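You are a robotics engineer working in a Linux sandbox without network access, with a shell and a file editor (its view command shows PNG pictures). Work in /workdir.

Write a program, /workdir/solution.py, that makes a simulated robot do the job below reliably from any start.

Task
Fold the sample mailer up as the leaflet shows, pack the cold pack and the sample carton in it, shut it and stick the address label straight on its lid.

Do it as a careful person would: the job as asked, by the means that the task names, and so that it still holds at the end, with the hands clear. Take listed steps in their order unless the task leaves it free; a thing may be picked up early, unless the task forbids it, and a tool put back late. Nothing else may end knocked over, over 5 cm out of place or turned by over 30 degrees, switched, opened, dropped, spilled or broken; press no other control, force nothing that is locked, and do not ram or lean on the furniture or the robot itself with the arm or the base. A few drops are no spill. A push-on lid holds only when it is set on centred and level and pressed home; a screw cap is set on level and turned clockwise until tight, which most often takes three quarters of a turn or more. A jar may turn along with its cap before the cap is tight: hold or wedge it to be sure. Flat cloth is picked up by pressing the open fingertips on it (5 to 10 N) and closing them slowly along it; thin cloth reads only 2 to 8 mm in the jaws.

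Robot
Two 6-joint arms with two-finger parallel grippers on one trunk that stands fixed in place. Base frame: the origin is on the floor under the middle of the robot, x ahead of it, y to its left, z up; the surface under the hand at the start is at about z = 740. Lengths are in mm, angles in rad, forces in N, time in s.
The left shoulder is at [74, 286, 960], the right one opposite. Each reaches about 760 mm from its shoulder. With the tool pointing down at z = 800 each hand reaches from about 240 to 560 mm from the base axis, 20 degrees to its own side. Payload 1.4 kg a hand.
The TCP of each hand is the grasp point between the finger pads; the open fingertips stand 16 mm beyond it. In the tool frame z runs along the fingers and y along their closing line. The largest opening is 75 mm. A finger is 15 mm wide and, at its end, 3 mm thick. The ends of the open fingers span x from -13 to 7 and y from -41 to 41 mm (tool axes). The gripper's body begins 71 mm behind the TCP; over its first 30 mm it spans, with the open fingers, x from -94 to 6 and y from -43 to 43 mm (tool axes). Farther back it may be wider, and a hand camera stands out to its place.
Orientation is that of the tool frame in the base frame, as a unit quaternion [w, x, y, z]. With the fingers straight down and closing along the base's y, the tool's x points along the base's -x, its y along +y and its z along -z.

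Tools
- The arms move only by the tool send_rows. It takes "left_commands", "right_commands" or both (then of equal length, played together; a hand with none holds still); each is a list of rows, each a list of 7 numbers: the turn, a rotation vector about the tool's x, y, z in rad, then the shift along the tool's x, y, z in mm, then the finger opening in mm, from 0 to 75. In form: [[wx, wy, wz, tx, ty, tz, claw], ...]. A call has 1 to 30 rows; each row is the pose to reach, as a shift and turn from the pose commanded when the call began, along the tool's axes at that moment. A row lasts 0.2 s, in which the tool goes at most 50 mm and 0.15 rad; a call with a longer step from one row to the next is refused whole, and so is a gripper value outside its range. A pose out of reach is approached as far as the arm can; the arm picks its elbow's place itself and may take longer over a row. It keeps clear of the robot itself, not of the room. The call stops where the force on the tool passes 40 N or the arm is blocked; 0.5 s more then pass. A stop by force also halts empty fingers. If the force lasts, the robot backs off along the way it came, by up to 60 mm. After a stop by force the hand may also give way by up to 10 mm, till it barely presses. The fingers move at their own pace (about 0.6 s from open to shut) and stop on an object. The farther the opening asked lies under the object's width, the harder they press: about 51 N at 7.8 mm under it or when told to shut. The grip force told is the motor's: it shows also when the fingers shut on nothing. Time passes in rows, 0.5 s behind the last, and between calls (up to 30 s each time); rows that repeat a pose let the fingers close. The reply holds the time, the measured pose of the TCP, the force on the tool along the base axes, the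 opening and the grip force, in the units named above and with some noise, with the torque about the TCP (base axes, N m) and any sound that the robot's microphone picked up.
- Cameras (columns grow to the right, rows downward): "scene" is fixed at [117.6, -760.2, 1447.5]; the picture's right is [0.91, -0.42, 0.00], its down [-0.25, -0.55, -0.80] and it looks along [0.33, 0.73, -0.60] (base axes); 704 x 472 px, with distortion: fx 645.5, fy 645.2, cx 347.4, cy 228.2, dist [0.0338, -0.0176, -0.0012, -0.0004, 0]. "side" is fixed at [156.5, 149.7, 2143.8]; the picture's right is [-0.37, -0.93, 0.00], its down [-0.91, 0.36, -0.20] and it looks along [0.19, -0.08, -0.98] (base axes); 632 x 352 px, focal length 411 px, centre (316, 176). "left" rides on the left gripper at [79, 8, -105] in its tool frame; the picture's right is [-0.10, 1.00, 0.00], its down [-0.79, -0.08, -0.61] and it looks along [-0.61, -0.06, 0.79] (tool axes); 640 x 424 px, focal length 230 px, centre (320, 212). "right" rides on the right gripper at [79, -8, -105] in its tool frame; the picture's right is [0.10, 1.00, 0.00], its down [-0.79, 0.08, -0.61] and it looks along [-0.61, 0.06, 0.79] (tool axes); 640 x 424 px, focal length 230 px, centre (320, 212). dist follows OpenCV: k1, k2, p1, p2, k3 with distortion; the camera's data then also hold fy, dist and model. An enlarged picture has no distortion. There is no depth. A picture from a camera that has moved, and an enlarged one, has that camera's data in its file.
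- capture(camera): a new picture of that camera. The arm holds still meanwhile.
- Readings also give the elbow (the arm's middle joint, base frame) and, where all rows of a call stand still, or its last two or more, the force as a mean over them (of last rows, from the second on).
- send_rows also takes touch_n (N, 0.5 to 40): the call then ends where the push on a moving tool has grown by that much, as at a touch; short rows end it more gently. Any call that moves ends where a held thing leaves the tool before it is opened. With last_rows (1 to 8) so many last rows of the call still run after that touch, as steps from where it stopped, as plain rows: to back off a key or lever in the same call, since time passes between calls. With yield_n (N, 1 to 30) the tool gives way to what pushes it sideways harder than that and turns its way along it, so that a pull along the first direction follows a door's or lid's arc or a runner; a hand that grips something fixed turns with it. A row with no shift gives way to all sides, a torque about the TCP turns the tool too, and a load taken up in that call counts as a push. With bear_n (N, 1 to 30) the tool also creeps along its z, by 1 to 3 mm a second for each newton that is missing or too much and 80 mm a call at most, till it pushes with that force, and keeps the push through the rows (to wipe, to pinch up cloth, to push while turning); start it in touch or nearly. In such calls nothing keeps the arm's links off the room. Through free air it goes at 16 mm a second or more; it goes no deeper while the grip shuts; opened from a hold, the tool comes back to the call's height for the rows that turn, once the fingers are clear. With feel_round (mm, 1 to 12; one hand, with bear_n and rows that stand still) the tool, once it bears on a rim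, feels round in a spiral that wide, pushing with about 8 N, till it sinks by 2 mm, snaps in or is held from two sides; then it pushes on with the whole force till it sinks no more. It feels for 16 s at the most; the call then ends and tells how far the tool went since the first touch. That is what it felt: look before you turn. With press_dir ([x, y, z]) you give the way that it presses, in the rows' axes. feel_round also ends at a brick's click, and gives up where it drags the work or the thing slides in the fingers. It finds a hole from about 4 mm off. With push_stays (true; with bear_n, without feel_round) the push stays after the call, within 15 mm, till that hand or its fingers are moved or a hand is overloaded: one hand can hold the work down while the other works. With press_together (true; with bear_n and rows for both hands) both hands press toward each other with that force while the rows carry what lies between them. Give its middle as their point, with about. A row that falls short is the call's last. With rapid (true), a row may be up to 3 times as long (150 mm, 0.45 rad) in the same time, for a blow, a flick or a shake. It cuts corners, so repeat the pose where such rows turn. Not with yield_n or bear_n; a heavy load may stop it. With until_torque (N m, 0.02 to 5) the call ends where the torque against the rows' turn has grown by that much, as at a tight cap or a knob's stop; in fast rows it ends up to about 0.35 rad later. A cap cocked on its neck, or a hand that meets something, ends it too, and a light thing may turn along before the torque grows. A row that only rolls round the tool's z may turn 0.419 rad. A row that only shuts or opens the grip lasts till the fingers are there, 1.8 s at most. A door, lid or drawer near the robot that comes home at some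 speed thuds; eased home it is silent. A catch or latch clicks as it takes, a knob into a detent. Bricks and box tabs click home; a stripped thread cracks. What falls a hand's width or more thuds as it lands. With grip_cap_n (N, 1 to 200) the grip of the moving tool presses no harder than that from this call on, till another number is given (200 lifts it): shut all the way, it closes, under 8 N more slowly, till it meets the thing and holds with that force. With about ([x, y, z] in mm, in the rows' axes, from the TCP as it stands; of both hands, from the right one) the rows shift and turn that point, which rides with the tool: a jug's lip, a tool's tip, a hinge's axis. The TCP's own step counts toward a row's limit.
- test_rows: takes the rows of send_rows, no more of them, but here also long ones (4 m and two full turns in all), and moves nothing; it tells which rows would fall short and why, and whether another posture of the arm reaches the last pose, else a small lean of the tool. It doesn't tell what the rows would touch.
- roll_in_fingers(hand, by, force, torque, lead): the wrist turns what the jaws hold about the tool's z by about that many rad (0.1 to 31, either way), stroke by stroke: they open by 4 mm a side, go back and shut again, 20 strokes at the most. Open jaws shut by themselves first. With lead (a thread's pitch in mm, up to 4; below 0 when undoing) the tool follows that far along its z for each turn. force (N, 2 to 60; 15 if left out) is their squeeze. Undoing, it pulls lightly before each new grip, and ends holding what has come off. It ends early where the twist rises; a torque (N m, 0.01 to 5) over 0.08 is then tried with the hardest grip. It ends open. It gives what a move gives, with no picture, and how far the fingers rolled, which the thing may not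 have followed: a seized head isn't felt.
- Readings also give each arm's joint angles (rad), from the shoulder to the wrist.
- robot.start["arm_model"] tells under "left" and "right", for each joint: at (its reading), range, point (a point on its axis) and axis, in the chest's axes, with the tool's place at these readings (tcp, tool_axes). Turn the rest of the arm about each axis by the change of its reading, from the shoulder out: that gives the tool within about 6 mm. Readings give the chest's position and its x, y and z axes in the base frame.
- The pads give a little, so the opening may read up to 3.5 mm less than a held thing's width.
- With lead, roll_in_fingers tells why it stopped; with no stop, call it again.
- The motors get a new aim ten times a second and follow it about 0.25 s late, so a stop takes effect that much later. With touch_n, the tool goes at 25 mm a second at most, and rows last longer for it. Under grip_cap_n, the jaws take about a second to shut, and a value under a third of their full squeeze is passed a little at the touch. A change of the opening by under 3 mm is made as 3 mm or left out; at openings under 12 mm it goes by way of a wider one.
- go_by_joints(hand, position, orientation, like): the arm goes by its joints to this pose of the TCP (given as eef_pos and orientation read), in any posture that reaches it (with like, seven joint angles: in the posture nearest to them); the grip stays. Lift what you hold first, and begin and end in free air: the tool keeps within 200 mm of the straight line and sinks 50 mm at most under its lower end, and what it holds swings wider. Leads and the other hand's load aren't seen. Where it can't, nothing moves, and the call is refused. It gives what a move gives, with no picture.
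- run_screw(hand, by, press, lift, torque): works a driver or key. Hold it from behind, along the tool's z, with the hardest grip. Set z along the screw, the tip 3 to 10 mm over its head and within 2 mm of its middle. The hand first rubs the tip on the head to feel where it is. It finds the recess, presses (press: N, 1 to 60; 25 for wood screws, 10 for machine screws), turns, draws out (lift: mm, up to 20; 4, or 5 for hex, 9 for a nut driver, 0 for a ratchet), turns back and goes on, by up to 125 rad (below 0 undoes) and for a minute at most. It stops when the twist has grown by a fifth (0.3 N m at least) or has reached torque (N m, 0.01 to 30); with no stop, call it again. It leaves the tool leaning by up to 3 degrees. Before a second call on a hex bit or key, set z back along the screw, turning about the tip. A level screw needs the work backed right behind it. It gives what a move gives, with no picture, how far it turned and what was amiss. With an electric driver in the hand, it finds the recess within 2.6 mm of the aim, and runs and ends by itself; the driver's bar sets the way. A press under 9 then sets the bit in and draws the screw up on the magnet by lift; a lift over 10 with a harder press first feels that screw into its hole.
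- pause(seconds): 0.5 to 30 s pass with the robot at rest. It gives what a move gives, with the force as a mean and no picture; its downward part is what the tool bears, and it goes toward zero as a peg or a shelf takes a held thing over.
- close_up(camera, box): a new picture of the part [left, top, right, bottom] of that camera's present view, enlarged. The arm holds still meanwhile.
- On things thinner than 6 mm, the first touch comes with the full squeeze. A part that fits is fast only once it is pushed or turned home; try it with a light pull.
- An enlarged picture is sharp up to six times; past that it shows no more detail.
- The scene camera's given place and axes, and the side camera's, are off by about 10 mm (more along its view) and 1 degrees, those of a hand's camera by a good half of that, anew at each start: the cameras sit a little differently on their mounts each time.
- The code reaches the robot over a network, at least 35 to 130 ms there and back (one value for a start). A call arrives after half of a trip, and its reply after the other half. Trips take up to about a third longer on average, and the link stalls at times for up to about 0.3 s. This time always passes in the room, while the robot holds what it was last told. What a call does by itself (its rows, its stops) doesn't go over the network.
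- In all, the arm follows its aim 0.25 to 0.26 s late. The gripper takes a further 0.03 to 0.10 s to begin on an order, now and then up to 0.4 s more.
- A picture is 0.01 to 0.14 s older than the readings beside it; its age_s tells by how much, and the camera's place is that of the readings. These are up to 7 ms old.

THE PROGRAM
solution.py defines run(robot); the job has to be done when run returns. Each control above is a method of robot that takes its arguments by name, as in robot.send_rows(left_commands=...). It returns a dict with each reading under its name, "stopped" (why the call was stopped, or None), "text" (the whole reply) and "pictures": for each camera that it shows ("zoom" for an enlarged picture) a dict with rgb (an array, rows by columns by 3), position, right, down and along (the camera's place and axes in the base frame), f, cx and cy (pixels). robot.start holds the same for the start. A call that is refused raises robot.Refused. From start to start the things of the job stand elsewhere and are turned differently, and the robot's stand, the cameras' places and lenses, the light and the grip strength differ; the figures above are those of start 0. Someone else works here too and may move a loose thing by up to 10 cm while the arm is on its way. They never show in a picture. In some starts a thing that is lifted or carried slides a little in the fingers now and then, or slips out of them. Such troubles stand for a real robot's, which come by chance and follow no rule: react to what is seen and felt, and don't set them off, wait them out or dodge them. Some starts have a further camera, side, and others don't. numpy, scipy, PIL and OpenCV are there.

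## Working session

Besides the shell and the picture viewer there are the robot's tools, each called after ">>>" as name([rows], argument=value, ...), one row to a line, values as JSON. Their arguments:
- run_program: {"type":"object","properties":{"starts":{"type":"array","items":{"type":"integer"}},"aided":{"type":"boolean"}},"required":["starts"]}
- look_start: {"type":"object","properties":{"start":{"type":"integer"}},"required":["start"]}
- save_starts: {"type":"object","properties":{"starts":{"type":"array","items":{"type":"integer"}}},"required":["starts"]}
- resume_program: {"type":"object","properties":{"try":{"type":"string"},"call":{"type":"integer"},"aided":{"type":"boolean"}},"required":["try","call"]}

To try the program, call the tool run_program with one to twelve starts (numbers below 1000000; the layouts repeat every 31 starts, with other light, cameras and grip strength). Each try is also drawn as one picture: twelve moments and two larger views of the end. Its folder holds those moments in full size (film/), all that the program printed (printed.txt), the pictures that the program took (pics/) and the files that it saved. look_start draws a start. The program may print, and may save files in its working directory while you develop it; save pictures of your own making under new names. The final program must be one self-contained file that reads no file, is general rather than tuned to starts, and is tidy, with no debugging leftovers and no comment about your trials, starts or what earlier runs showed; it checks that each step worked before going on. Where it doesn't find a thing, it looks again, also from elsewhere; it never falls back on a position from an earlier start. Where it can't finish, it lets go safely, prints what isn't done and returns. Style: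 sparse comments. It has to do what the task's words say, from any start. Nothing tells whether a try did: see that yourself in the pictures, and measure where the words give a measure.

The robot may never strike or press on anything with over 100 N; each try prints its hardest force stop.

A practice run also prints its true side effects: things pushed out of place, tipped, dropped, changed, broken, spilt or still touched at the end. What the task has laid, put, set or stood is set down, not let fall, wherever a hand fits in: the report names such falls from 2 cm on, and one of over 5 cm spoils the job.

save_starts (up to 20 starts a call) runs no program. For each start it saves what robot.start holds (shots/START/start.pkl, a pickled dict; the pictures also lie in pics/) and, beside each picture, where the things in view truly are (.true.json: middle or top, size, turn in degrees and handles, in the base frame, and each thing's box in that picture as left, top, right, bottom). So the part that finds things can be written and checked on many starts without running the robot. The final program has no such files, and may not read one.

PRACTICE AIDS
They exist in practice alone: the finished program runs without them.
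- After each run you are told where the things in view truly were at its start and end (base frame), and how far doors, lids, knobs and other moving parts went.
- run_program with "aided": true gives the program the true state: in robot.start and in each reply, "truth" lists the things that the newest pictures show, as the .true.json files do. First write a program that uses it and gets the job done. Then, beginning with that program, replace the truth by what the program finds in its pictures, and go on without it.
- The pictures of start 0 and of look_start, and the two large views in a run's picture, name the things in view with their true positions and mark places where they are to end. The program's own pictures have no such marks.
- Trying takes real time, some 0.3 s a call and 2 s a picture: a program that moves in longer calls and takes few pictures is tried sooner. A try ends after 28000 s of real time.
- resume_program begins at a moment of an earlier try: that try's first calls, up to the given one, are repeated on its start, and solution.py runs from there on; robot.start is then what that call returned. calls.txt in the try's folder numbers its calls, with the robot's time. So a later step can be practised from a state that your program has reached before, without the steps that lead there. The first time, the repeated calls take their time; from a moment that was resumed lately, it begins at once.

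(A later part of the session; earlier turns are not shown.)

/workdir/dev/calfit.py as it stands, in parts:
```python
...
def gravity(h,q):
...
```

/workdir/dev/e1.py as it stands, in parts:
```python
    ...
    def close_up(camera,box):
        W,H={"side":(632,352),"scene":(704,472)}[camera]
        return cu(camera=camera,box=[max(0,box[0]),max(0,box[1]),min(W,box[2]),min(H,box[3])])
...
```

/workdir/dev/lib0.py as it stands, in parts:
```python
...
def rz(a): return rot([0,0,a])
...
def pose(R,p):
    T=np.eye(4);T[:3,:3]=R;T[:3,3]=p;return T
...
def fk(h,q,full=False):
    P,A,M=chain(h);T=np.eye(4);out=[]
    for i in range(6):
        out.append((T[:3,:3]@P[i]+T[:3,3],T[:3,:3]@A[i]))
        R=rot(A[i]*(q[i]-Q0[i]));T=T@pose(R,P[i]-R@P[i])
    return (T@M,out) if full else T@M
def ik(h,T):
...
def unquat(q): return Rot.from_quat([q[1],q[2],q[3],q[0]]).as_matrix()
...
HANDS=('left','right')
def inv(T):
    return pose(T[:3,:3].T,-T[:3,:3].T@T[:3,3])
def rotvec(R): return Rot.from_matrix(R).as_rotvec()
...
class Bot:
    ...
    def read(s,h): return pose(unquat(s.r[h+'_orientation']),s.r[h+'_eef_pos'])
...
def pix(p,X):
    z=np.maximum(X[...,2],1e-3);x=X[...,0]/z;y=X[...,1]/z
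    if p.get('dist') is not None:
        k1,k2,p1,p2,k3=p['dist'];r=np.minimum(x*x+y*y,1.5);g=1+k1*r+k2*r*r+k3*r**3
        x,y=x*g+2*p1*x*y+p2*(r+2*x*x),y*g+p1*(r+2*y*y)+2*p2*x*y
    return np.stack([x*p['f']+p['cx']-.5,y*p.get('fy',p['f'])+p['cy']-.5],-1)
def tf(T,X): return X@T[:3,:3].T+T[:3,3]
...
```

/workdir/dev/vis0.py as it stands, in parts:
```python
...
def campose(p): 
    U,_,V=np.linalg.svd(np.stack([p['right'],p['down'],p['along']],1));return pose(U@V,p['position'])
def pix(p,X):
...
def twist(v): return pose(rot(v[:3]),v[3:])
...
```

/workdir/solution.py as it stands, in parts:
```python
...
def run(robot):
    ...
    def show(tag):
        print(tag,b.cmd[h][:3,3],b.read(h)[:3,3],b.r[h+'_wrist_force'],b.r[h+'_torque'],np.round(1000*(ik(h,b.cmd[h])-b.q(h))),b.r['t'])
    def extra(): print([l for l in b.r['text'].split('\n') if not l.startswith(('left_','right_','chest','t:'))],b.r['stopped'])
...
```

View /workdir/tmp/a.png

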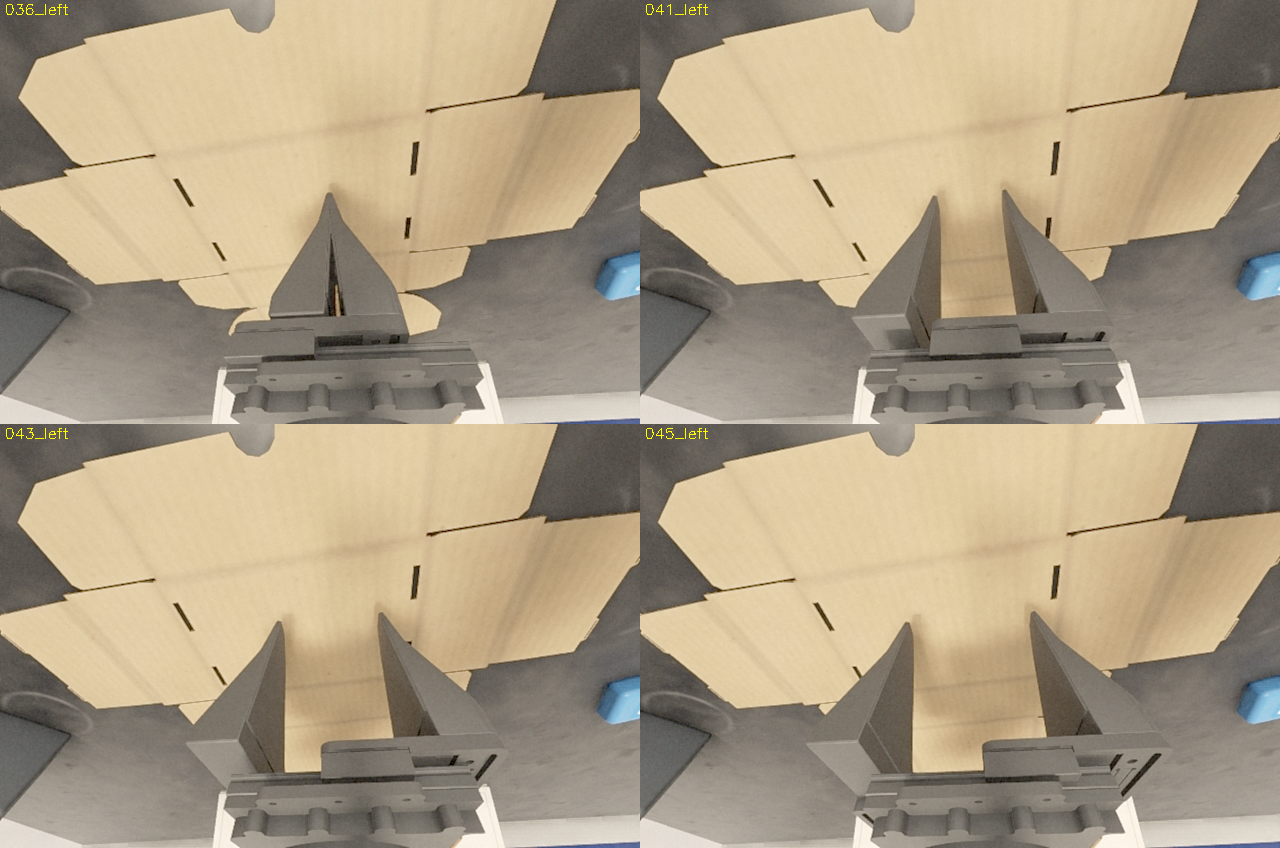

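```bash
cd /workdir/dev; cat > calfit2.py <<'E'
from calfit import *
def nominal(h):
    s=1 if h=='left' else -1
    z=np.array([-.6103,-.0593*s,.79]);z/=np.linalg.norm(z);x=np.array([-.0973*s,.9953,0]);x-=z*(x@z);x/=np.linalg.norm(x)
    return pose(np.stack([x,np.cross(z,x),z],1),[79.2,7.6*s,-105])
if __name__=='__main__':
  import glob
  for h in HANDS:
    A=[]
    for s in range(31):
        st=pickle.load(open(f'../shots/{s}/start.pkl','rb'))
        E=inv(nominal(h))@inv(pose(unquat(st[h+'_orientation']),st[h+'_eef_pos']))@campose(st['pictures'][h]);A.append(np.r_[np.degrees(rotvec(E[:3,:3])),nominal(h)[:3,:3]@E[:3,3],st['pictures'][h]['f']])
    print(h,np.mean(A,0),np.std(A,0))
  D=pickle.load(open('cal16.pkl','rb'))
  M=pose(rz(np.radians(-89)),[441,112,742.7])
  for h in HANDS:
    d=[e for e in D if e['h']==h];TC=nominal(h)
    for e in d: e['q']=ik(h,e['C']@inv(TC));e['g']=gravity(h,e['q']);e['L']=np.linalg.cholesky(np.linalg.inv(np.linalg.inv(e['A'])*.2+np.diag([.001**2]*3+[.2**2]*3))).T
    def dq(x,e): return x[:6]+x[6:12]*np.tanh(e['g']/.03)*[0,0,0,1,1,0]+x[12:18]*e['g']+x[18:24]*np.clip((e['qc']-e['q'])/(.004,.012,.008,.008,.008,.008),-1,1)
    def res(x):
        o=[]
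        for e in d:
            E=inv(e['CM'])@inv(fk(h,e['q']+dq(x,e))@TC@twist(x[24:30]))@twist(x[30:36])@M;o.append(e['L']@np.r_[rotvec(E[:3,:3]),E[:3,3]])
        return np.r_[np.ravel(o),x[:24]/.03,x[24:27]/.02,x[27:30]/6,x[30:33]/.002,x[33:]/5]
    s=least_squares(res,np.zeros(36),loss='soft_l1',x_scale='jac');x=s.x
    print(h,'rms',np.sqrt(np.mean(s.fun**2)));print(np.degrees(x[:24]).reshape(4,6));print(np.degrees(x[24:27]),x[27:30],np.degrees(x[30:33]),x[33:])
    R=[]
    for e in d:
        Tt=twist(x[30:36])@M@inv(e['CM'])@inv(TC@twist(x[24:30]));Tm=fk(h,e['q']+dq(x,e));R.append(Tt[:3,3]-Tm[:3,3])
    print(np.std(R,0),np.abs(R).max(0))
    if h=='left': TCl=TC@twist(x[24:30])
  L=pickle.load(open('../runs/009_start16/log.pkl','rb'));obs=[]
  for e in L:
    if e['kind']=='shot' and e['cam']=='left':
        p=e['pic'];im=cv2.resize(p['rgb'][170:230,240:420,0],None,fx=8,fy=8,interpolation=cv2.INTER_CUBIC);m=im<(np.median(im[:80])+45)/2
        g=e['r']['left_finger_gap']
        for sg in((0,) if g<1 else(-1,1)):
            u=pix(p,tf(inv(TCl),np.array([5,sg*(g/2+1.5),16])));c=int((u[0]-240)*8);w=m[:,max(c-90,0):c+90];r=np.argmax(w.any(1));x=np.nonzero(w[r+8])[0].mean()+max(c-90,0)
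            uv=np.array([(x+.5)/8-.5+240,r/8-.5+170]);print(g,sg,uv,u);obs.append((g,sg,uv))
  s=least_squares(lambda x:np.ravel([pix(p,tf(inv(TCl),np.array([x[0],x[1]+sg*(g/2+x[3]),x[2]])))-uv for g,sg,uv in obs]),[5,0,16,1]);print(s.x,s.fun)
E
python3 calfit2.py
```

```text
left [  0.1   -0.03   0.02  -0.11   0.15  -0.52 230.1 ] [0.07 0.07 0.05 0.4  0.38 0.23 0.  ]
right [  0.06   0.02   0.    -0.14  -0.28   0.22 230.1 ] [0.07 0.06 0.07 0.7  0.72 0.17 0.  ]
left rms 2.102616469289187
[[ 0.37 -0.35 -0.17 -0.48  0.05 -1.08]
 [ 0.   -0.    0.    0.1  -0.01  0.  ]
 [ 0.    0.06  0.07  0.31  1.05 -0.  ]
 [-0.17 -0.11 -0.03 -0.09 -0.12 -0.15]]
[-0.08 -0.58  0.51] [-4.6  -2.92 -2.22] [0.08 0.44 0.01] [-8.46 -0.05  2.53]
[0.49 0.67 0.87] [1.58 1.5  1.97]
right rms 1.8797370353679697
[[-0.17 -0.55 -0.21  1.45  0.94 -0.81]
 [ 0.    0.    0.    0.17  0.06  0.  ]
 [ 0.    0.05  0.13  0.43  0.44 -0.  ]
 [-0.18 -0.11 -0.03 -0.1  -0.13 -0.1 ]]
[ 0.15 -0.11 -0.44] [-0.9  -2.73  2.73] [-0.31  0.14 -0.01] [-8.4  -7.49  1.47]
[0.56 0.7  0.69] [1.09 1.67 1.55]
0.0 0 [329.56 191.62] [328.38 191.3 ]
19.9 -1 [310.19 193.75] [310.18 192.98]
19.9 1 [347.75 190.38] [346.78 189.61]
40.2 -1 [294.25 195.  ] [294.21 194.44]
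40.2 1 [364.19 188.62] [363.27 188.09]
60.1 -1 [278.5  196.38] [278.71 195.87]
60.1 1 [380.69 187.5 ] [379.59 186.59]
74.9 -1 [266.81 197.38] [267.27 196.92]
74.9 1 [393.38 186.38] [391.83 185.46]
[ 5.49  0.34 14.47  1.61] [-0.63  0.32  0.17 -0.1  -0.04 -0.16 -0.03  0.13  0.2   0.06  0.05  0.19  0.2  -0.33  0.19  0.25 -0.1  -0.34]
```

```bash
mkdir -p /workdir/src; cd /workdir/src; cat > a_geom.py <<'E'
"""Folds the sample mailer, packs it, shuts it and sticks the address label on its lid."""
import cv2
import numpy as np
from scipy.optimize import least_squares
from scipy.spatial.transform import Rotation

HANDS = ("left", "right")
SIDE = {"left": 1, "right": -1}
TABLE = 740.0
CARD = 2.7


class Trouble(Exception):
    """A step that could not be done."""


# ---------------------------------------------------------------- geometry

def vec(*v):
    return np.array(v, float)


def unit(v):
    return np.asarray(v, float) / np.linalg.norm(v)


def rot(v):
    return cv2.Rodrigues(np.asarray(v, float))[0]


def rotvec(R):
    return Rotation.from_matrix(R).as_rotvec()


def rx(deg):
    return rot([np.radians(deg), 0, 0])


def ry(deg):
    return rot([0, np.radians(deg), 0])


def rz(deg):
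    return rot([0, 0, np.radians(deg)])


def pose(R=np.eye(3), p=(0, 0, 0)):
    T = np.eye(4)
    T[:3, :3], T[:3, 3] = R, p
    return T


def shift(*p):
    return pose(p=p)


def twist(v):
    return pose(rot(v[:3]), v[3:6])


def inv(T):
    return pose(T[:3, :3].T, -T[:3, :3].T @ T[:3, 3])


def tf(T, X):
    return np.asarray(X, float) @ T[:3, :3].T + T[:3, 3]


def flat(x, y, yaw, z=TABLE):
    return pose(rz(yaw), (x, y, z))


def yaw_of(T):
    return np.degrees(np.arctan2(T[1, 0], T[0, 0]))


def wrap(deg, period=360):
    return (deg + period / 2) % period - period / 2


def between(A, B, s):
    return pose(A[:3, :3] @ rot(s * rotvec(A[:3, :3].T @ B[:3, :3])), A[:3, 3] + s * (B[:3, 3] - A[:3, 3]))


def apart(A, B):
    return np.linalg.norm(B[:3, 3] - A[:3, 3]), np.linalg.norm(rotvec(A[:3, :3].T @ B[:3, :3]))


def line(A, B, step, turn=0.11):
    d, a = apart(A, B)
    n = max(1, int(np.ceil(max(d / step, a / turn))))
    return [between(A, B, (i + 1) / n) for i in range(n)]


# ---------------------------------------------------------------- arm kinematics
# Poses are those of the tip frame: tool axes, origin between the ends of the fingers.

LOW = vec(-2.583, -1.536, 0.035, -1.536, 0.035, -2.059)
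HIGH = vec(3.019, 2.059, 3.054, 1.536, 3.107, 2.059)
Q0 = vec(0, 0, np.pi / 2, np.pi / 2, np.pi / 2, 0)
JOINTS = np.array([[0, 0, 0], [20, 0, 0], [20, 0, 264], [265, 0, 324], [265, 0, 250], [265, 0, 214.7]], float)
MASSES = ((1, 1.47, (20, 0, 132)), (2, 0.98, (140, 0, 318)), (3, 0.47, (295, 0, 272)),
          (4, 0.40, (265, 0, 245)), (5, 0.65, (265, 0, 170)))
DOWN = np.diag([-1.0, 1.0, -1.0])
TIP = shift(0, 0, 16)
STIFFNESS = vec(80, 80, 80, 10, 10, 10)


def shoulder(hand):
    return vec(60, 300 * SIDE[hand], 960)


def links(hand, q):
    """The links' displacements from the reference posture, and the joints' points and axes."""
    s = SIDE[hand]
    axes = np.array([[0, 0, -s], [0, 1, 0], [0, 1, 0], [0, 1, 0], [s, 0, 0], [0, 0, s]], float)
    T, frames, points, dirs = pose(p=shoulder(hand)), [], [], []
    for P, axis, angle in zip(JOINTS, axes, q - Q0):
        points.append(tf(T, P))
        dirs.append(T[:3, :3] @ axis)
        R = rot(axis * angle)
        T = T @ pose(R, P - R @ P)
        frames.append(T)
    return frames, np.array(points), np.array(dirs)


def forward(hand, q):
    return links(hand, q)[0][-1] @ pose(DOWN, (221, 0, 67.7))


def inverse(hand, T):
    s, R = SIDE[hand], T[:3, :3]
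    W = T[:3, 3] - 44 * R[:, 0] - 182.3 * R[:, 2] - shoulder(hand)
    azimuth = np.arctan2(W[1], W[0])
    L = rot([0, 0, -azimuth]) @ R @ DOWN
    pitch, lean, roll = np.arctan2(L[0, 2], L[2, 2]), -np.arcsin(np.clip(L[1, 2], -1, 1)), np.arctan2(L[1, 0], L[1, 1])
    r, z = np.hypot(W[0], W[1]) - 20 + 74 * np.sin(pitch), W[2] + 74 * np.cos(pitch)
    upper, lower = 264, np.hypot(245, 60)
    cosine = (r * r + z * z - upper ** 2 - lower ** 2) / (2 * upper * lower)
    if abs(cosine) > 1:
        return None
    bend = np.arccos(cosine)
    q2 = np.arctan2(r, z) - np.arctan2(lower * np.sin(bend), upper + lower * np.cos(bend))
    q3 = bend - np.arctan2(245, 60)
    return vec(-s * azimuth, q2, q3, pitch - q2 - q3, s * lean, s * roll) + Q0


def margin(hand, T):
    """How far, in rad, the joints stay from their ends (and the elbow from straight) at this pose."""
    q = inverse(hand, T)
    return -1.0 if q is None else min((q - LOW).min(), (HIGH - q).min(), q[2] - 0.45)


def gravity(hand, q):
    frames, points, dirs = links(hand, q)
    torque = np.zeros(6)
    for k, mass, centre in MASSES:
        arm = tf(frames[k], centre) - points[:k + 1]
        torque[:k + 1] += 9.81e-3 * mass * (arm[:, 0] * dirs[:k + 1, 1] - arm[:, 1] * dirs[:k + 1, 0])
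    return torque


def jacobian(hand, q):
    """Metres of tip travel per rad, one row a joint."""
    frames, points, dirs = links(hand, q)
    return np.cross(dirs, tf(frames[-1], (221, 0, 67.7)) - points) / 1000


def camera_mount(hand):
    s = SIDE[hand]
    z = unit([-0.6103, -0.0593 * s, 0.79])
    x = vec(-0.0973 * s, 0.9953, 0)
    x = unit(x - z * (x @ z))
    return pose(np.stack([x, np.cross(z, x), z], 1) @ rx(0.08), (79.1, 7.6 * s, -121.1))

E
cat > b_arm.py <<'E'

# ---------------------------------------------------------------- motion

FLEX = np.radians([0, 0.05, 0.1, 0.38, 0.6, 0])
LASH = np.radians([0.175, 0.11, 0.03, 0.095, 0.125, 0.12])


class Arm:
    """One arm: its calibration, and commands that lead the joints by their friction."""

    def __init__(self, hand):
        self.hand = hand
        self.offsets = np.zeros(6)
        self.base = np.eye(4)
        self.mount = camera_mount(hand)
        self.friction = np.ones(6)
        self.bias = vec(0, -4, 2, 0, 0, 0) / 1000
        self.sense = np.zeros(6)
        self.claw = 75.0
        self.q = self.aim = self.command = self.goal = None
        self.force = np.zeros(3)
        self.gap = 75.0

    def band(self, q):
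        return self.friction * vec(7, 3 + 2.2 * abs(gravity(self.hand, q)[1]), 13, 15, 14.5, 15.5) / 1000

    def error(self, q, sense):
        return self.offsets + FLEX * gravity(self.hand, q) - LASH * sense

    def true(self, q=None):
        q = self.q if q is None else q
        return self.base @ forward(self.hand, q + self.error(q, self.sense))

    def solve(self, T):
        q = inverse(self.hand, inv(self.base) @ T)
        if q is None:
            raise Trouble(f"the {self.hand} hand does not reach {T[:3, 3].round()}")
        return q - self.error(q, 0)

    def lead(self, T, force):
        """The joint command that brings the tip to T and makes it push with the force."""
        q = self.solve(T)
        step = q + LASH * self.sense - self.aim
        self.sense = np.where(step * self.sense < -0.0015, -self.sense, np.where(self.sense == 0, np.sign(step), self.sense))
        q = q + LASH * self.sense
        self.aim = np.where((q - self.aim) * self.sense > 0, q, self.aim)
        self.goal, self.force = T, force
        push = jacobian(self.hand, q) @ force / STIFFNESS
        return np.clip(q + self.band(q) * self.sense + self.bias + push, LOW + 0.005, HIGH - 0.005)

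    def learn(self, travel):
        """Refines the friction of the joints that have just run freely."""
        lag = self.command - self.q
        wrong = lag - self.band(self.q) * self.sense - self.bias
        ran = (travel * self.sense > 0.02) & (abs(wrong) < 0.02)
        self.friction += np.where(ran, 0.15 * wrong * self.sense * self.friction / self.band(self.q), 0)
        self.bias += np.where(ran, 0.15 * wrong, 0)


class Rig:
    """Both arms and the cameras."""

    def __init__(self, robot):
        self.robot = robot
        self.arms = {hand: Arm(hand) for hand in HANDS}
        self.take(robot.start)
        for hand, arm in self.arms.items():
            arm.aim = arm.command = arm.q
            arm.goal = arm.true()

    def take(self, reply):
        self.reply = reply
        for hand, arm in self.arms.items():
            arm.q = np.delete(reply[hand + "_joint angles"], 2)
            arm.gap = reply[hand + "_finger_gap"]

    def tip(self, hand):
        return self.arms[hand].true()

    def jump(self, hand, T):
        """Goes by the joints; this also tells the commanded pose anew."""
        arm = self.arms[hand]
        q = arm.solve(T)
        tcp = forward(hand, q) @ inv(TIP)
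        self.take(self.robot.go_by_joints(
            hand=hand, position=tcp[:3, 3].tolist(), like=np.insert(q, 2, 0).tolist(),
            orientation=np.roll(Rotation.from_matrix(tcp[:3, :3]).as_quat(), 1).tolist()))
        arm.command, arm.aim, arm.goal, arm.force = q, arm.q, T, np.zeros(3)
        arm.sense = np.sign(q - arm.q)

    def send(self, commands, **options):
        """Plays joint commands, each with an opening, as rows of both hands together."""
        count = max(len(c) for c in commands.values())
        last = {hand: (self.arms[hand].command, self.arms[hand].claw) for hand in commands}
        steps = []
        for i in range(count):
            now = {hand: c[min(i, len(c) - 1)] for hand, c in commands.items()}
            spans = [apart(forward(h, last[h][0]) @ inv(TIP), forward(h, now[h][0]) @ inv(TIP)) for h in now]
            n = int(max(max(d / 46, a / 0.138) for d, a in spans)) + 1
            for k in range(1, n + 1):
                steps.append({h: (last[h][0] + (now[h][0] - last[h][0]) * k / n, now[h][1]) for h in now})
            last = now
        for i in range(0, len(steps), 30):
            chunk, rows = steps[i:i + 30], {}
            for hand in commands:
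                origin = TIP @ inv(forward(hand, self.arms[hand].command))
                moves = [(origin @ forward(hand, s[hand][0]) @ inv(TIP), s[hand][1]) for s in chunk]
                rows[hand + "_commands"] = [[*rotvec(D[:3, :3]).tolist(), *D[:3, 3].tolist(), float(c)] for D, c in moves]
            self.take(self.robot.send_rows(**rows, **options))
            for hand in commands:
                self.arms[hand].command, self.arms[hand].claw = chunk[-1][hand]
            if self.reply["stopped"]:
                print("stopped:", self.reply["stopped"])
                for hand in commands:
                    arm = self.arms[hand]
                    arm.command, arm.aim, arm.goal = arm.q, arm.q, arm.true()
                return False
        return True

    def follow(self, free=False, **paths):
        """Moves each named hand through its legs, given as made by to()."""
        options = paths.pop("options", {})
        commands, travel = {}, {}
        for hand, legs in paths.items():
            arm, rows, claw = self.arms[hand], [], self.arms[hand].claw
            arm.aim = arm.q if free else arm.aim
            for T, step, force, opening, hold in legs:
                T = arm.goal if T is None else T
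                claw = claw if opening is None else opening
                begin, poses = arm.force, line(arm.goal, T, step, min(0.11, 0.02 + 0.006 * step))
                poses = poses if len(poses) > 1 or np.linalg.norm(force - begin) < 4 else poses * 2
                for i, P in enumerate(poses):
                    rows.append((arm.lead(P, begin + (force - begin) * (i + 1) / len(poses)), claw))
                rows += rows[-1:] * hold
            commands[hand] = rows
            travel[hand] = rows[-1][0] - rows[max(0, len(rows) - 4)][0]
        done = self.send(commands, **options)
        if done and free:
            for hand in paths:
                self.arms[hand].learn(travel[hand])
        return done

    def settle(self, *hands, within=1.0, tries=3):
        """Takes out what is left of the error in free air."""
        for _ in range(tries):
            commands = {}
            for hand in hands:
                arm = self.arms[hand]
                if np.linalg.norm(arm.true()[:3, 3] - arm.goal[:3, 3]) < within:
                    continue
                left = arm.solve(arm.goal) + LASH * arm.sense - arm.q
                turn = (left * arm.sense < 0) & (abs(left) > 0.002)
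                arm.sense = np.where(turn, -arm.sense, arm.sense)
                arm.aim = arm.solve(arm.goal) + LASH * arm.sense
                turned = arm.aim + 0.9 * arm.band(arm.q) * arm.sense + arm.bias
                commands[hand] = [(np.where(turn, turned, arm.command + np.clip(left, -0.02, 0.02)), arm.claw)] * 2
            if not commands or not self.send(commands):
                break

    def look(self, camera, box=None):
        reply = self.robot.close_up(camera=camera, box=box) if box else self.robot.capture(camera=camera)
        return View(reply["pictures"]["zoom" if box else camera], camera, self.arms.get(camera))


def to(T=None, step=30, force=(0, 0, 0), claw=None, hold=0):
    """A straight leg of a path: its end, mm a row, the push at its end, the opening, rows of rest."""
    return T, step, vec(*force), claw, hold

E
cat > c_vis.py <<'E'

# ---------------------------------------------------------------- pictures

class View:
    """A picture with its camera; a hand's camera stands where the arm's calibration puts it."""

    def __init__(self, picture, name, arm=None):
        self.name, self.rgb = name, picture["rgb"]
        self.focal = vec(picture["f"], picture.get("fy", picture["f"]))
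        self.centre = vec(picture["cx"], picture["cy"]) - 0.5
        self.dist = picture.get("dist")
        U, _, V = np.linalg.svd(np.stack([picture[k] for k in ("right", "down", "along")], 1))
        self.pose = pose(U @ V, picture["position"])
        if arm:
            self.q = inverse(name, self.pose @ inv(camera_mount(name)))
            self.sense, self.gap = arm.sense.copy(), arm.gap
            self.tip = arm.true(self.q)
            self.pose = self.tip @ arm.mount

    def pixels(self, X):
        """Pixels of points given in the camera's frame."""
        p = X[..., :2] / np.maximum(X[..., 2:], 1e-3)
        if self.dist is not None:
            k1, k2, p1, p2, k3 = self.dist
            x, y = p[..., 0], p[..., 1]
            r = np.minimum(x * x + y * y, 1.5)
            g = 1 + r * (k1 + r * (k2 + r * k3))
            p = np.stack([x * g + 2 * p1 * x * y + p2 * (r + 2 * x * x), y * g + p1 * (r + 2 * y * y) + 2 * p2 * x * y], -1)
        return p * self.focal + self.centre

    def project(self, X):
        return self.pixels(tf(inv(self.pose), X))

    def inside(self, uv, border=0):
        h, w = self.rgb.shape[:2]
        return (uv[..., 0] > border) & (uv[..., 0] < w - 1 - border) & (uv[..., 1] > border) & (uv[..., 1] < h - 1 - border)

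    def card(self):
        r, g, b = np.moveaxis(cv2.GaussianBlur(self.rgb.astype(np.float32), (0, 0), 0.8), -1, 0)
        return ((r - b > 0.3 * r) & (r > 30) & (g > b) & (r > g)).astype(np.float32)


def sample(image, uv):
    m = np.clip(uv, -1e4, 1e4).reshape(len(uv), -1, 2).astype(np.float32)
    return cv2.remap(image, m[..., 0], m[..., 1], cv2.INTER_LINEAR).reshape(uv.shape[:-1] + image.shape[2:])


def rectangle(x0, x1, y0, y1):
    return np.array([(x0, y0), (x0, y1), (x1, y1), (x1, y0)], float)


# The mailer's frame: origin under the middle of its floor, x to the right, y toward the lid.
HALF = [(0, -110.4), (4.2, -111.2), (7.8, -113.5), (10.2, -117.1), (11, -121.3), (86.3, -121.3), (86.3, -119.4),
        (115.1, -117.4), (140.4, -103.5), (140.4, -65.8), (138, -62), (141, -60.3), (152.8, -60.3), (152.8, -56),
        (220.1, -52.8), (220.1, -43), (222, -41), (222, -20), (220.1, -18.5), (220.1, 18.5), (222, 20), (222, 41),
        (220.1, 43), (220.1, 52.8), (152.8, 56), (152.8, 60.3), (141, 60.3), (138, 62), (140.4, 65.8),
        (140.4, 103.5), (115.1, 117.4), (86.3, 119.4), (86.3, 121.8), (82, 123.5), (86, 125.3), (94, 128.7),
        (104, 135.7), (114.2, 146.2), (123.8, 159.3), (131.8, 172.4), (131.8, 210.2), (78.4, 229.6), (78.3, 235.6),
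        (73, 236.3), (73.1, 269), (71.5, 278.3), (66.8, 285.5), (59.3, 290.8), (51, 292.6)]
OUTLINE = np.array(HALF + [(-x, y) for x, y in HALF[:0:-1]])
SLOTS = [rectangle(x, x + 4.8, y, y + 24.7) for x in (79.7, -84.5) for y in (18.5, -43.2)]


def edge_points(polygons, step=4.0, shortest=6.0):
    """Points along the polygons' sides, each with its side's direction."""
    points, directions = [], []
    for polygon in polygons:
        for a, b in zip(polygon, np.roll(polygon, -1, 0)):
            length = np.linalg.norm(b - a)
            if length >= shortest:
                n = max(1, int((length - 3) / step))
                for s in (np.arange(n) + 0.5) / n:
                    points.append(a + (b - a) * (1.5 + s * (length - 3)) / length)
                    directions.append((b - a) / length)
    return np.array(points), np.array(directions)


def table_grid(x0, x1, y0, y1, cell, z):
    x, y = np.meshgrid(np.arange(x0, x1, cell), np.arange(y0, y1, cell))
    return np.stack([x, y, np.full(x.shape, z)], -1)


def search_blank(views):
    """The flat blank's rough pose from the card's colour, and the share of it that was seen."""
    cell, half = 5.0, 64
    grid = table_grid(-150, 1100, -650, 750, cell, TABLE + CARD)
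    seen = np.max([sample(v.card(), v.project(grid)) for v in views], 0)
    best = (-1, None)
    for yaw in range(0, 360, 3):
        shape = np.zeros((2 * half + 1,) * 2, np.float32)
        cv2.fillPoly(shape, [np.round(OUTLINE @ rz(yaw)[:2, :2].T / cell + half).astype(np.int32)], 1)
        rim = cv2.dilate(shape, np.ones((9, 9), np.uint8)) - shape
        _, score, _, (i, j) = cv2.minMaxLoc(cv2.matchTemplate(seen, (shape - rim) / shape.sum(), cv2.TM_CCORR))
        if score > best[0]:
            best = (score, flat(*grid[j + half, i + half, :2], yaw))
    return best[1], best[0]


def fit_blank(view, M, reaches=(30, 20, 12, 8, 5, 3, 3)):
    """Fits the flat blank's edges: its pose in the camera's frame, the fit's weight matrix, the edges matched."""
    P, D = edge_points([OUTLINE] + SLOTS)
    P, N, D = np.c_[P, np.full(len(P), CARD)], np.c_[D[:, 1], -D[:, 0], 0 * D[:, 0]], np.c_[D, 0 * D[:, 0]]
    rgb = view.rgb.astype(np.float32)
    red, tint = cv2.GaussianBlur(rgb[..., 0], (0, 0), 0.7), cv2.GaussianBlur(rgb[..., 0] - rgb[..., 2], (0, 0), 1)
    CM, rows = inv(view.pose) @ M, np.arange(len(P))
    for reach in reaches:
        u = view.pixels(tf(CM, P))
        n = (view.pixels(tf(CM, P + D)) - u) @ [[0, -1], [1, 0]]
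        n *= (np.sign(np.sum(n * (view.pixels(tf(CM, P + N)) - u), 1)) / (np.linalg.norm(n, axis=1) + 1e-9))[:, None]
        s = np.arange(-reach - 3, reach + 3.01, 0.5)
        a, c = (sample(image, u[:, None] + n[:, None] * s[:, None]) for image in (red, tint))
        drop = (a[:, 4:-8] - a[:, 8:-4]) * (c[:, :-12] > 0.22 * a[:, :-12])
        s = s[6:-6]
        k = np.argmax(drop * (1 - 0.3 * abs(s) / reach), 1)
        ok = view.inside(u, 4) & (drop[rows, k] > np.maximum(10, 0.2 * a[rows, k])) & (k > 0) & (k < len(s) - 1)
        if ok.sum() < 30:
            return CM, None, 0
        k = np.clip(k, 1, len(s) - 2)
        before, peak, after = drop[rows, k - 1], drop[rows, k], drop[rows, k + 1]
        found = u + n * (s[k] + 0.25 * np.clip((before - after) / np.minimum(before - 2 * peak + after, -1e-3), -2, 2))[:, None]
        for _ in range(5):
            def misses(v):
                return np.sum((view.pixels(tf(CM @ twist(v), P[ok])) - found[ok]) * n[ok], 1)
            r = misses(np.zeros(6))
            J = np.stack([(misses(e * 1e-4) - r) / 1e-4 for e in np.eye(6)], 1)
            w = 1 / (1 + (6 * r / reach) ** 2) ** 2
            A = J.T @ (J * w[:, None])
            CM = CM @ twist(-np.linalg.solve(A + np.diag([100] * 3 + [1e-3] * 3) * reach, J.T @ (w * r)))
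    return CM, A, int(np.sum(abs(r) < 0.8))


def finger_ends(gap):
    return np.array([(5.5, s * (gap / 2 + 1.6), -0.8) for s in (-1, 1)])


def find_finger_ends(view, mount):
    """The pixels of the two open fingers' ends where they stand out against card, else None."""
    found, card = [], view.card()
    for u, v in np.round(view.pixels(tf(inv(mount), finger_ends(view.gap)))).astype(int):
        window = np.s_[v - 24:v + 24, u - 22:u + 22]
        red = cv2.resize(view.rgb[window][..., 0], None, fx=6, fy=6, interpolation=cv2.INTER_CUBIC)
        bright = np.median(red[np.kron(card[window], np.ones((6, 6))) > 0]) if card[window].mean() > 0.55 else 0
        _, labels, stats, _ = cv2.connectedComponentsWithStats((red < (bright + np.percentile(red, 3)) / 2).astype(np.uint8))
        reaching = [k for k in range(1, len(stats)) if stats[k, 1] + stats[k, 3] == len(red) and stats[k, 3] > 40]
        if len(reaching) != 1 or stats[reaching[0], 1] < 18:
            return None
        top = stats[reaching[0], 1]
        if not 6 < np.sum(labels[top + 9] == reaching[0]) < 32:
            return None
        column = np.nonzero(labels[top + 6] == reaching[0])[0].mean()
        found.append(((column + 0.5) / 6 - 0.5 + u - 22, top / 6 - 0.5 + v - 24))
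    return np.array(found)

E
cd /workdir; cat > dev/t_find.py <<'E'
import pickle,json,time,glob
exec(''.join(open(f'/workdir/src/{n}.py').read() for n in('a_geom','b_arm','c_vis')))
def truth(s):
    return {t['name']:t for f in glob.glob(f'shots/{s}/pics/*.true.json') for t in json.load(open(f))['things']}
for s in range(31):
    st=pickle.load(open(f'shots/{s}/start.pkl','rb'));t=truth(s)['sample mailer'];t0=time.time()
    V=[View(p,k) for k,p in st['pictures'].items() if k!='side'];M,sc=search_blank(V)
    o=f"{s} {sc:.2f} {M[:2,3]-t['centre'][:2]} {wrap(yaw_of(M)-t['yaw']):.0f} {time.time()-t0:.1f}s"
    for v in V: o+=f" {v.name}:{fit_blank(v,M)[2]}"
    print(o)
E
python3 dev/t_find.py | paste - -
```

```text
0 0.87 [-7. 27.] -1 0.1s scene:356 right:339 left:313	1 0.88 [21. -5.] -1 0.1s scene:355 right:277 left:242
2 0.91 [-18. -16.] 2 0.1s scene:365 right:293 left:303	3 0.89 [ 5. -5.] 0 0.1s scene:373 right:290 left:340
4 0.80 [1. 6.] 3 0.1s scene:328 right:332 left:202	5 0.82 [-17.  27.] 2 0.1s scene:356 right:290 left:225
6 0.82 [ -2. -22.] -1 0.1s scene:244 right:316 left:311	7 0.84 [-9. 15.] 1 0.1s scene:331 right:305 left:333
8 0.86 [9. 6.] -1 0.1s scene:297 right:262 left:307	9 0.81 [14. -5.] 1 0.1s scene:364 right:293 left:304
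10 0.81 [20. 29.] -1 0.1s scene:357 right:75 left:53	11 0.85 [ 6. -5.] 0 0.1s scene:320 right:269 left:308
12 0.85 [19.  1.] -1 0.1s scene:318 right:322 left:313	13 0.84 [ 8. 31.] -1 0.1s scene:337 right:308 left:304
14 0.86 [-6. -4.] 2 0.1s scene:232 right:314 left:263	15 0.81 [-11.  30.] 0 0.1s scene:299 right:306 left:344
16 0.83 [-16. -12.] -1 0.1s scene:376 right:301 left:310	17 0.79 [-19. -14.] -10 0.1s scene:290 right:213 left:261
18 0.84 [ 14. -24.] 1 0.1s scene:336 right:306 left:315	19 0.83 [-13. -24.] 1 0.1s scene:329 right:330 left:310
20 0.84 [-23.   8.] -2 0.1s scene:344 right:212 left:310	21 0.85 [-11.  15.] -3 0.1s scene:359 right:271 left:240
22 0.83 [-33.   0.] 0 0.1s scene:376 right:321 left:218	23 0.84 [-19.   6.] -4 0.1s scene:373 right:158 left:344
24 0.82 [-2. -6.] 0 0.1s scene:373 right:45 left:313	25 0.82 [21. 38.] 1 0.1s scene:349 right:294 left:282
26 0.89 [-2. -8.] 3 0.1s scene:376 right:260 left:291	27 0.87 [2. 0.] 0 0.1s scene:351 right:188 left:315
28 0.83 [-25. -26.] 1 0.1s scene:339 right:41 left:319	29 0.90 [ 5. 19.] -2 0.1s scene:340 right:316 left:224
30 0.84 [ 25. -24.] -1 0.1s scene:364 right:279 left:213	
```

```bash
cd /workdir/src; python3 - <<'E'
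s=open('c_vis.py').read()
s=s.replace('''def search_blank(views):
    """The flat blank's rough pose from the card's colour, and the share of it that was seen."""''','''def search_blank(views, near=None):
    """The flat blank's rough pose from the card's colour, and the share of it that was seen."""''')
s=s.replace('''    for yaw in range(0, 360, 3):
        shape =''','''    for yaw in range(0, 360, 3) if near is None else yaw_of(near) + np.arange(-12, 13, 2):
        shape =''')
s=s.replace('''        _, score, _, (i, j) = cv2.minMaxLoc(cv2.matchTemplate(seen, (shape - rim) / shape.sum(), cv2.TM_CCORR))
''','''        scores = cv2.matchTemplate(seen, (shape - rim) / shape.sum(), cv2.TM_CCORR)
        if near is not None:
            scores -= np.linalg.norm(grid[half:-half, half:-half, :2] - near[:2, 3], axis=-1) > 70
        _, score, _, (i, j) = cv2.minMaxLoc(scores)
''')
open('c_vis.py','w').write(s)
E
cat > d_cal.py <<'E'

# ---------------------------------------------------------------- calibration

def aimed(point, yaw=0.0, pitch=0.0, lean=0.0):
    """A tip pose: fingers down, leant outward by pitch and leftward by lean, then turned by yaw."""
    return pose(rz(yaw) @ ry(-pitch) @ rx(lean) @ DOWN, point)


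def park(hand):
    return aimed((230, 470 * SIDE[hand], 940), 35 * SIDE[hand])


class Survey:
    """Calibrates both arms and their cameras on the flat blank, wherever it has lain."""

    def __init__(self, rig):
        self.rig, self.places, self.sights = rig, [], []
        self.unknowns = {hand: np.zeros(18) for hand in HANDS}

    def moved(self, M):
        self.places.append(vec(M[0, 3], M[1, 3], yaw_of(M)))

    def blank(self):
        return flat(*self.places[-1])

    def add(self, view):
        fits = [fit_blank(view, search_blank([view], self.blank())[0])]
        fits.append(fit_blank(view, self.blank(), (12, 8, 5, 3, 3)))
        CM, A, matched = max(fits, key=lambda fit: fit[2])
        if matched < 110:
            return False
        spread = 0.3 * np.linalg.inv(A) + np.diag([0.0012 ** 2] * 3 + [0.4 ** 2] * 3)
        ends = find_finger_ends(view, self.rig.arms[view.name].mount) if view.gap > 15 else None
        view.rgb = None
        self.sights.append((view, len(self.places) - 1, CM, np.linalg.cholesky(np.linalg.inv(spread)).T, ends))
        return True

    def apply(self, x):
        for k, hand in enumerate(HANDS):
            arm, u = self.rig.arms[hand], x[18 * k:18 * k + 18]
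            self.unknowns[hand] = u
            arm.offsets, arm.mount = u[:6], camera_mount(hand) @ twist(u[6:12])
            arm.base = shift(*shoulder(hand)) @ twist(u[12:]) @ shift(*-shoulder(hand))
        self.places = list(x[36:].reshape(-1, 3))

    def solve(self):
        scale = np.tile([0.012, 0.012, 0.012, 0.025, 0.025, 0.025] + [0.008] * 3 + [4] * 3 + [0.005] * 3 + [4] * 3, 2)
        bent = [FLEX * gravity(v.name, v.q) - LASH * v.sense for v, *_ in self.sights]

        def misses(x):
            self.apply(x)
            out = [x[:36] / scale]
            for (view, place, CM, weight, ends), give in zip(self.sights, bent):
                arm = self.rig.arms[view.name]
                camera = arm.base @ forward(view.name, view.q + arm.offsets + give) @ arm.mount
                E = inv(camera @ CM) @ flat(*self.places[place])
                out.append(weight @ np.r_[cv2.Rodrigues(E[:3, :3])[0].ravel(), E[:3, 3]])
                if ends is not None:
                    out.append((view.pixels(tf(inv(arm.mount), finger_ends(view.gap))) - ends).ravel() / 0.6)
            return np.concatenate(out)

        x = np.concatenate([self.unknowns[hand] for hand in HANDS] + self.places)
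        fit = least_squares(misses, x, loss="soft_l1", f_scale=2, x_scale=np.r_[scale, np.ones(len(x) - 36)], max_nfev=15)
        self.apply(fit.x)
        for arm in self.rig.arms.values():
            arm.goal = arm.true(arm.aim)
        return np.sqrt(np.mean(fit.fun[36:] ** 2))

    def tour(self, hand, count):
        """Takes pictures of the blank from postures that differ as much as they can."""
        rig, rng = self.rig, np.random.default_rng(len(self.sights))
        centre = tf(self.blank(), (0, 50, 0))
        poses = []
        for _ in range(1500):
            point = centre + vec(rng.uniform(-170, 70), rng.uniform(-150, 150), rng.uniform(70, 130))
            T = aimed(point, rng.uniform(-90, 90) - 35 * SIDE[hand], rng.uniform(-15, 50), rng.uniform(-35, 35))
            C = T @ camera_mount(hand)
            gaze = unit(C[:3, 2] - 0.25 * C[:3, 1])
            hit = C[:3, 3] + gaze * (TABLE - C[2, 3]) / gaze[2]
            corners = tf(T, [(-94, -60, -87), (-94, 60, -87), (95, 0, -125), (0, 0, 0)])
            if (gaze[2] < -0.65 and np.linalg.norm(hit - centre) < 90 and corners[:3, 2].min() > 850
                    and 190 < corners[:, 0].min() and corners[:, 0].max() < 580 and margin(hand, T) > 0.2
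                    and corners[:, 1].min() > -170):
                poses.append(T)
        seen = [view.q for view, *_ in self.sights if view.name == hand] or [rig.arms[hand].q]
        for _ in range(count):
            poses.sort(key=lambda T: -min(np.linalg.norm(inverse(hand, T) - q) for q in seen))
            T = next((T for T in poses if min(margin(hand, P) for P in line(rig.arms[hand].goal, T, 40)) > 0.05), None)
            if T is None:
                break
            rig.follow(free=True, **{hand: [to(T, 40, claw=60, hold=2)]})
            seen.append(rig.arms[hand].q)
            self.add(rig.look(hand))

E
cat > ../dev/harness.py <<'E'

# ---- development harness
import pickle,base64,zlib,time,sys
np.set_printoptions(precision=1,suppress=True,linewidth=200)
class Counted:
    def __init__(s,robot,n=0): s._r=robot;s.n=n;s.start=robot.start;s.Refused=robot.Refused;s.truth={};s.log=[];s.last=None
    def __getattr__(s,k):
        def f(**a):
            s.n+=1;r=getattr(s._r,k)(**a)
            if r.get('pictures'):
                s.last={t['name'].replace('sample mailer ',''):t for t in r.get('truth') or []};s.truth.update(s.last)
            x=[l for l in r['text'].split('\n') if not l.startswith(('left_','right_','chest','t:','left joints','right joints','stopped')) and 'f, cx and cy' not in l and l]
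            if x and k in('send_rows','pause','go_by_joints'): print('  [%d]'%s.n,x)
            return r
        return f
class Pk(pickle.Pickler):
    def persistent_id(s,o):
        if isinstance(o,Counted): return 'robot'
        if isinstance(o,type) and o.__name__ in globals() and globals()[o.__name__] is o: return 'cls:'+o.__name__
def checkpoint(name,robot,state):
    with open(f'ck_{name}.pkl','wb') as f: Pk(f).dump((robot.n,state))
    print('CK',name,robot.n,'%.0fs'%(time.time()-T0))
def restore(robot):
    import io
    R=Counted(robot)
    class U(pickle.Unpickler):
        def persistent_load(s,p): return R if p=='robot' else globals()[p[4:]]
    R.n,state=U(io.BytesIO(zlib.decompress(base64.b64decode(STATE)))).load()
    return R,state
T0=time.time()
SHORT={'front wall':'FW','back wall':'BW','left front ear':'LFE','right front ear':'RFE','left back ear':'LBE','right back ear':'RBE','left outer wall':'LO','left wall top':'LT','left inner wall':'LI','right outer wall':'RO','right wall top':'RT','right inner wall':'RI','lid':'LID','left lid wing':'LW','right lid wing':'RW','tuck flap':'TK'}
def tell(robot,tag=''):
    t=robot.last or {};m=t.get('sample mailer')
    print(tag,(m['centre'],m['yaw'],m['tilt']) if m else '',' '.join(f"{v}={t[k]['now']:.0f}" for k,v in SHORT.items() if k in t))
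VIEWS=[]
def keep(view,tag):
    cv2.imwrite(f'v{len(VIEWS):02d}_{tag}.jpg',view.rgb[:,:,::-1],[1,95]);VIEWS.append(tag)
def peek(rig,X,tag,size=170,cam='scene'):
    v=rig.fixed[cam];u=v.project(X);r=size*v.focal[0]/np.linalg.norm(v.pose[:3,3]-X);h,w=v.rgb.shape[:2]
    z=rig.look(cam,[int(max(0,u[0]-r*w/h)),int(max(0,u[1]-r)),int(min(w,u[0]+r*w/h)),int(min(h,u[1]+r))]);keep(z,tag);tell(rig.robot,tag);return z
def where(rig,M,h,tag=''):
    a=rig.arms[h];print(' ',tag,h,'goal',tf(inv(M),a.goal[:3,3]),'is',tf(inv(M),a.true()[:3,3]),'F',M[:3,:3].T@rig.reply[h+'_wrist_force'],'gap',a.gap)
E
cat > ../dev/build.py <<'E'
import sys,glob,base64,zlib
# build.py experiment.py [checkpoint.pkl]
s=''.join(open(f).read() for f in sorted(glob.glob('/workdir/src/?_*.py')))
if len(sys.argv)>1:
    s+=open('/workdir/dev/harness.py').read()
    s+='STATE=%r\n'%(base64.b64encode(zlib.compress(open(sys.argv[2],'rb').read())).decode() if len(sys.argv)>2 else None)
    s+=open(sys.argv[1]).read()
compile(s,'solution.py','exec');open('/workdir/solution.py','w').write(s)
E
cd ..; cat > dev/e4.py <<'E'
def run(robot):
    robot=Counted(robot);rig=Rig(robot);sv=Survey(rig)
    rig.fixed={k:View(p,k) for k,p in robot.start['pictures'].items() if k not in HANDS}
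    sv.moved(search_blank([View(p,k) for k,p in robot.start['pictures'].items()])[0])
    for h in HANDS: rig.jump(h,park(h))
    for h in HANDS:
        sv.tour(h,6);t=time.time();print(sv.solve(),time.time()-t,sv.places,[s[4] is not None for s in sv.sights])
        rig.follow(free=True,**{h:[to(park(h),45)]})
    for h in HANDS:
        u=sv.unknowns[h];a=rig.arms[h];print(np.degrees(u[:6]),np.degrees(u[6:9]),u[9:12],np.degrees(u[12:15]),u[15:],a.friction*100,a.bias*1000)
    M=sv.blank()
    for h in HANDS:
        for p,o in (((0,-30),(0,20,0)),((30,30),(-30*SIDE[h],30,20)),((-50,-60),(0,10,-20))):
            T=aimed(tf(M,(*p,25)),*o)
            rig.follow(free=True,**{h:[to(shift(0,0,40)@T,45,claw=0),to(T,10)]});where(rig,M,h,'air');rig.settle(h);where(rig,M,h,'settled')
            rig.follow(**{h:[to(shift(0,0,-22)@T,6,(0,0,-3),hold=1)]});where(rig,M,h,'touch')
            rig.follow(free=True,**{h:[to(shift(0,0,40)@T,30)]})
        rig.follow(free=True,**{h:[to(park(h),45)]})
    checkpoint('cal',robot,(rig,sv))
E
python3 dev/build.py dev/e4.py
```

```text
(no output)
```

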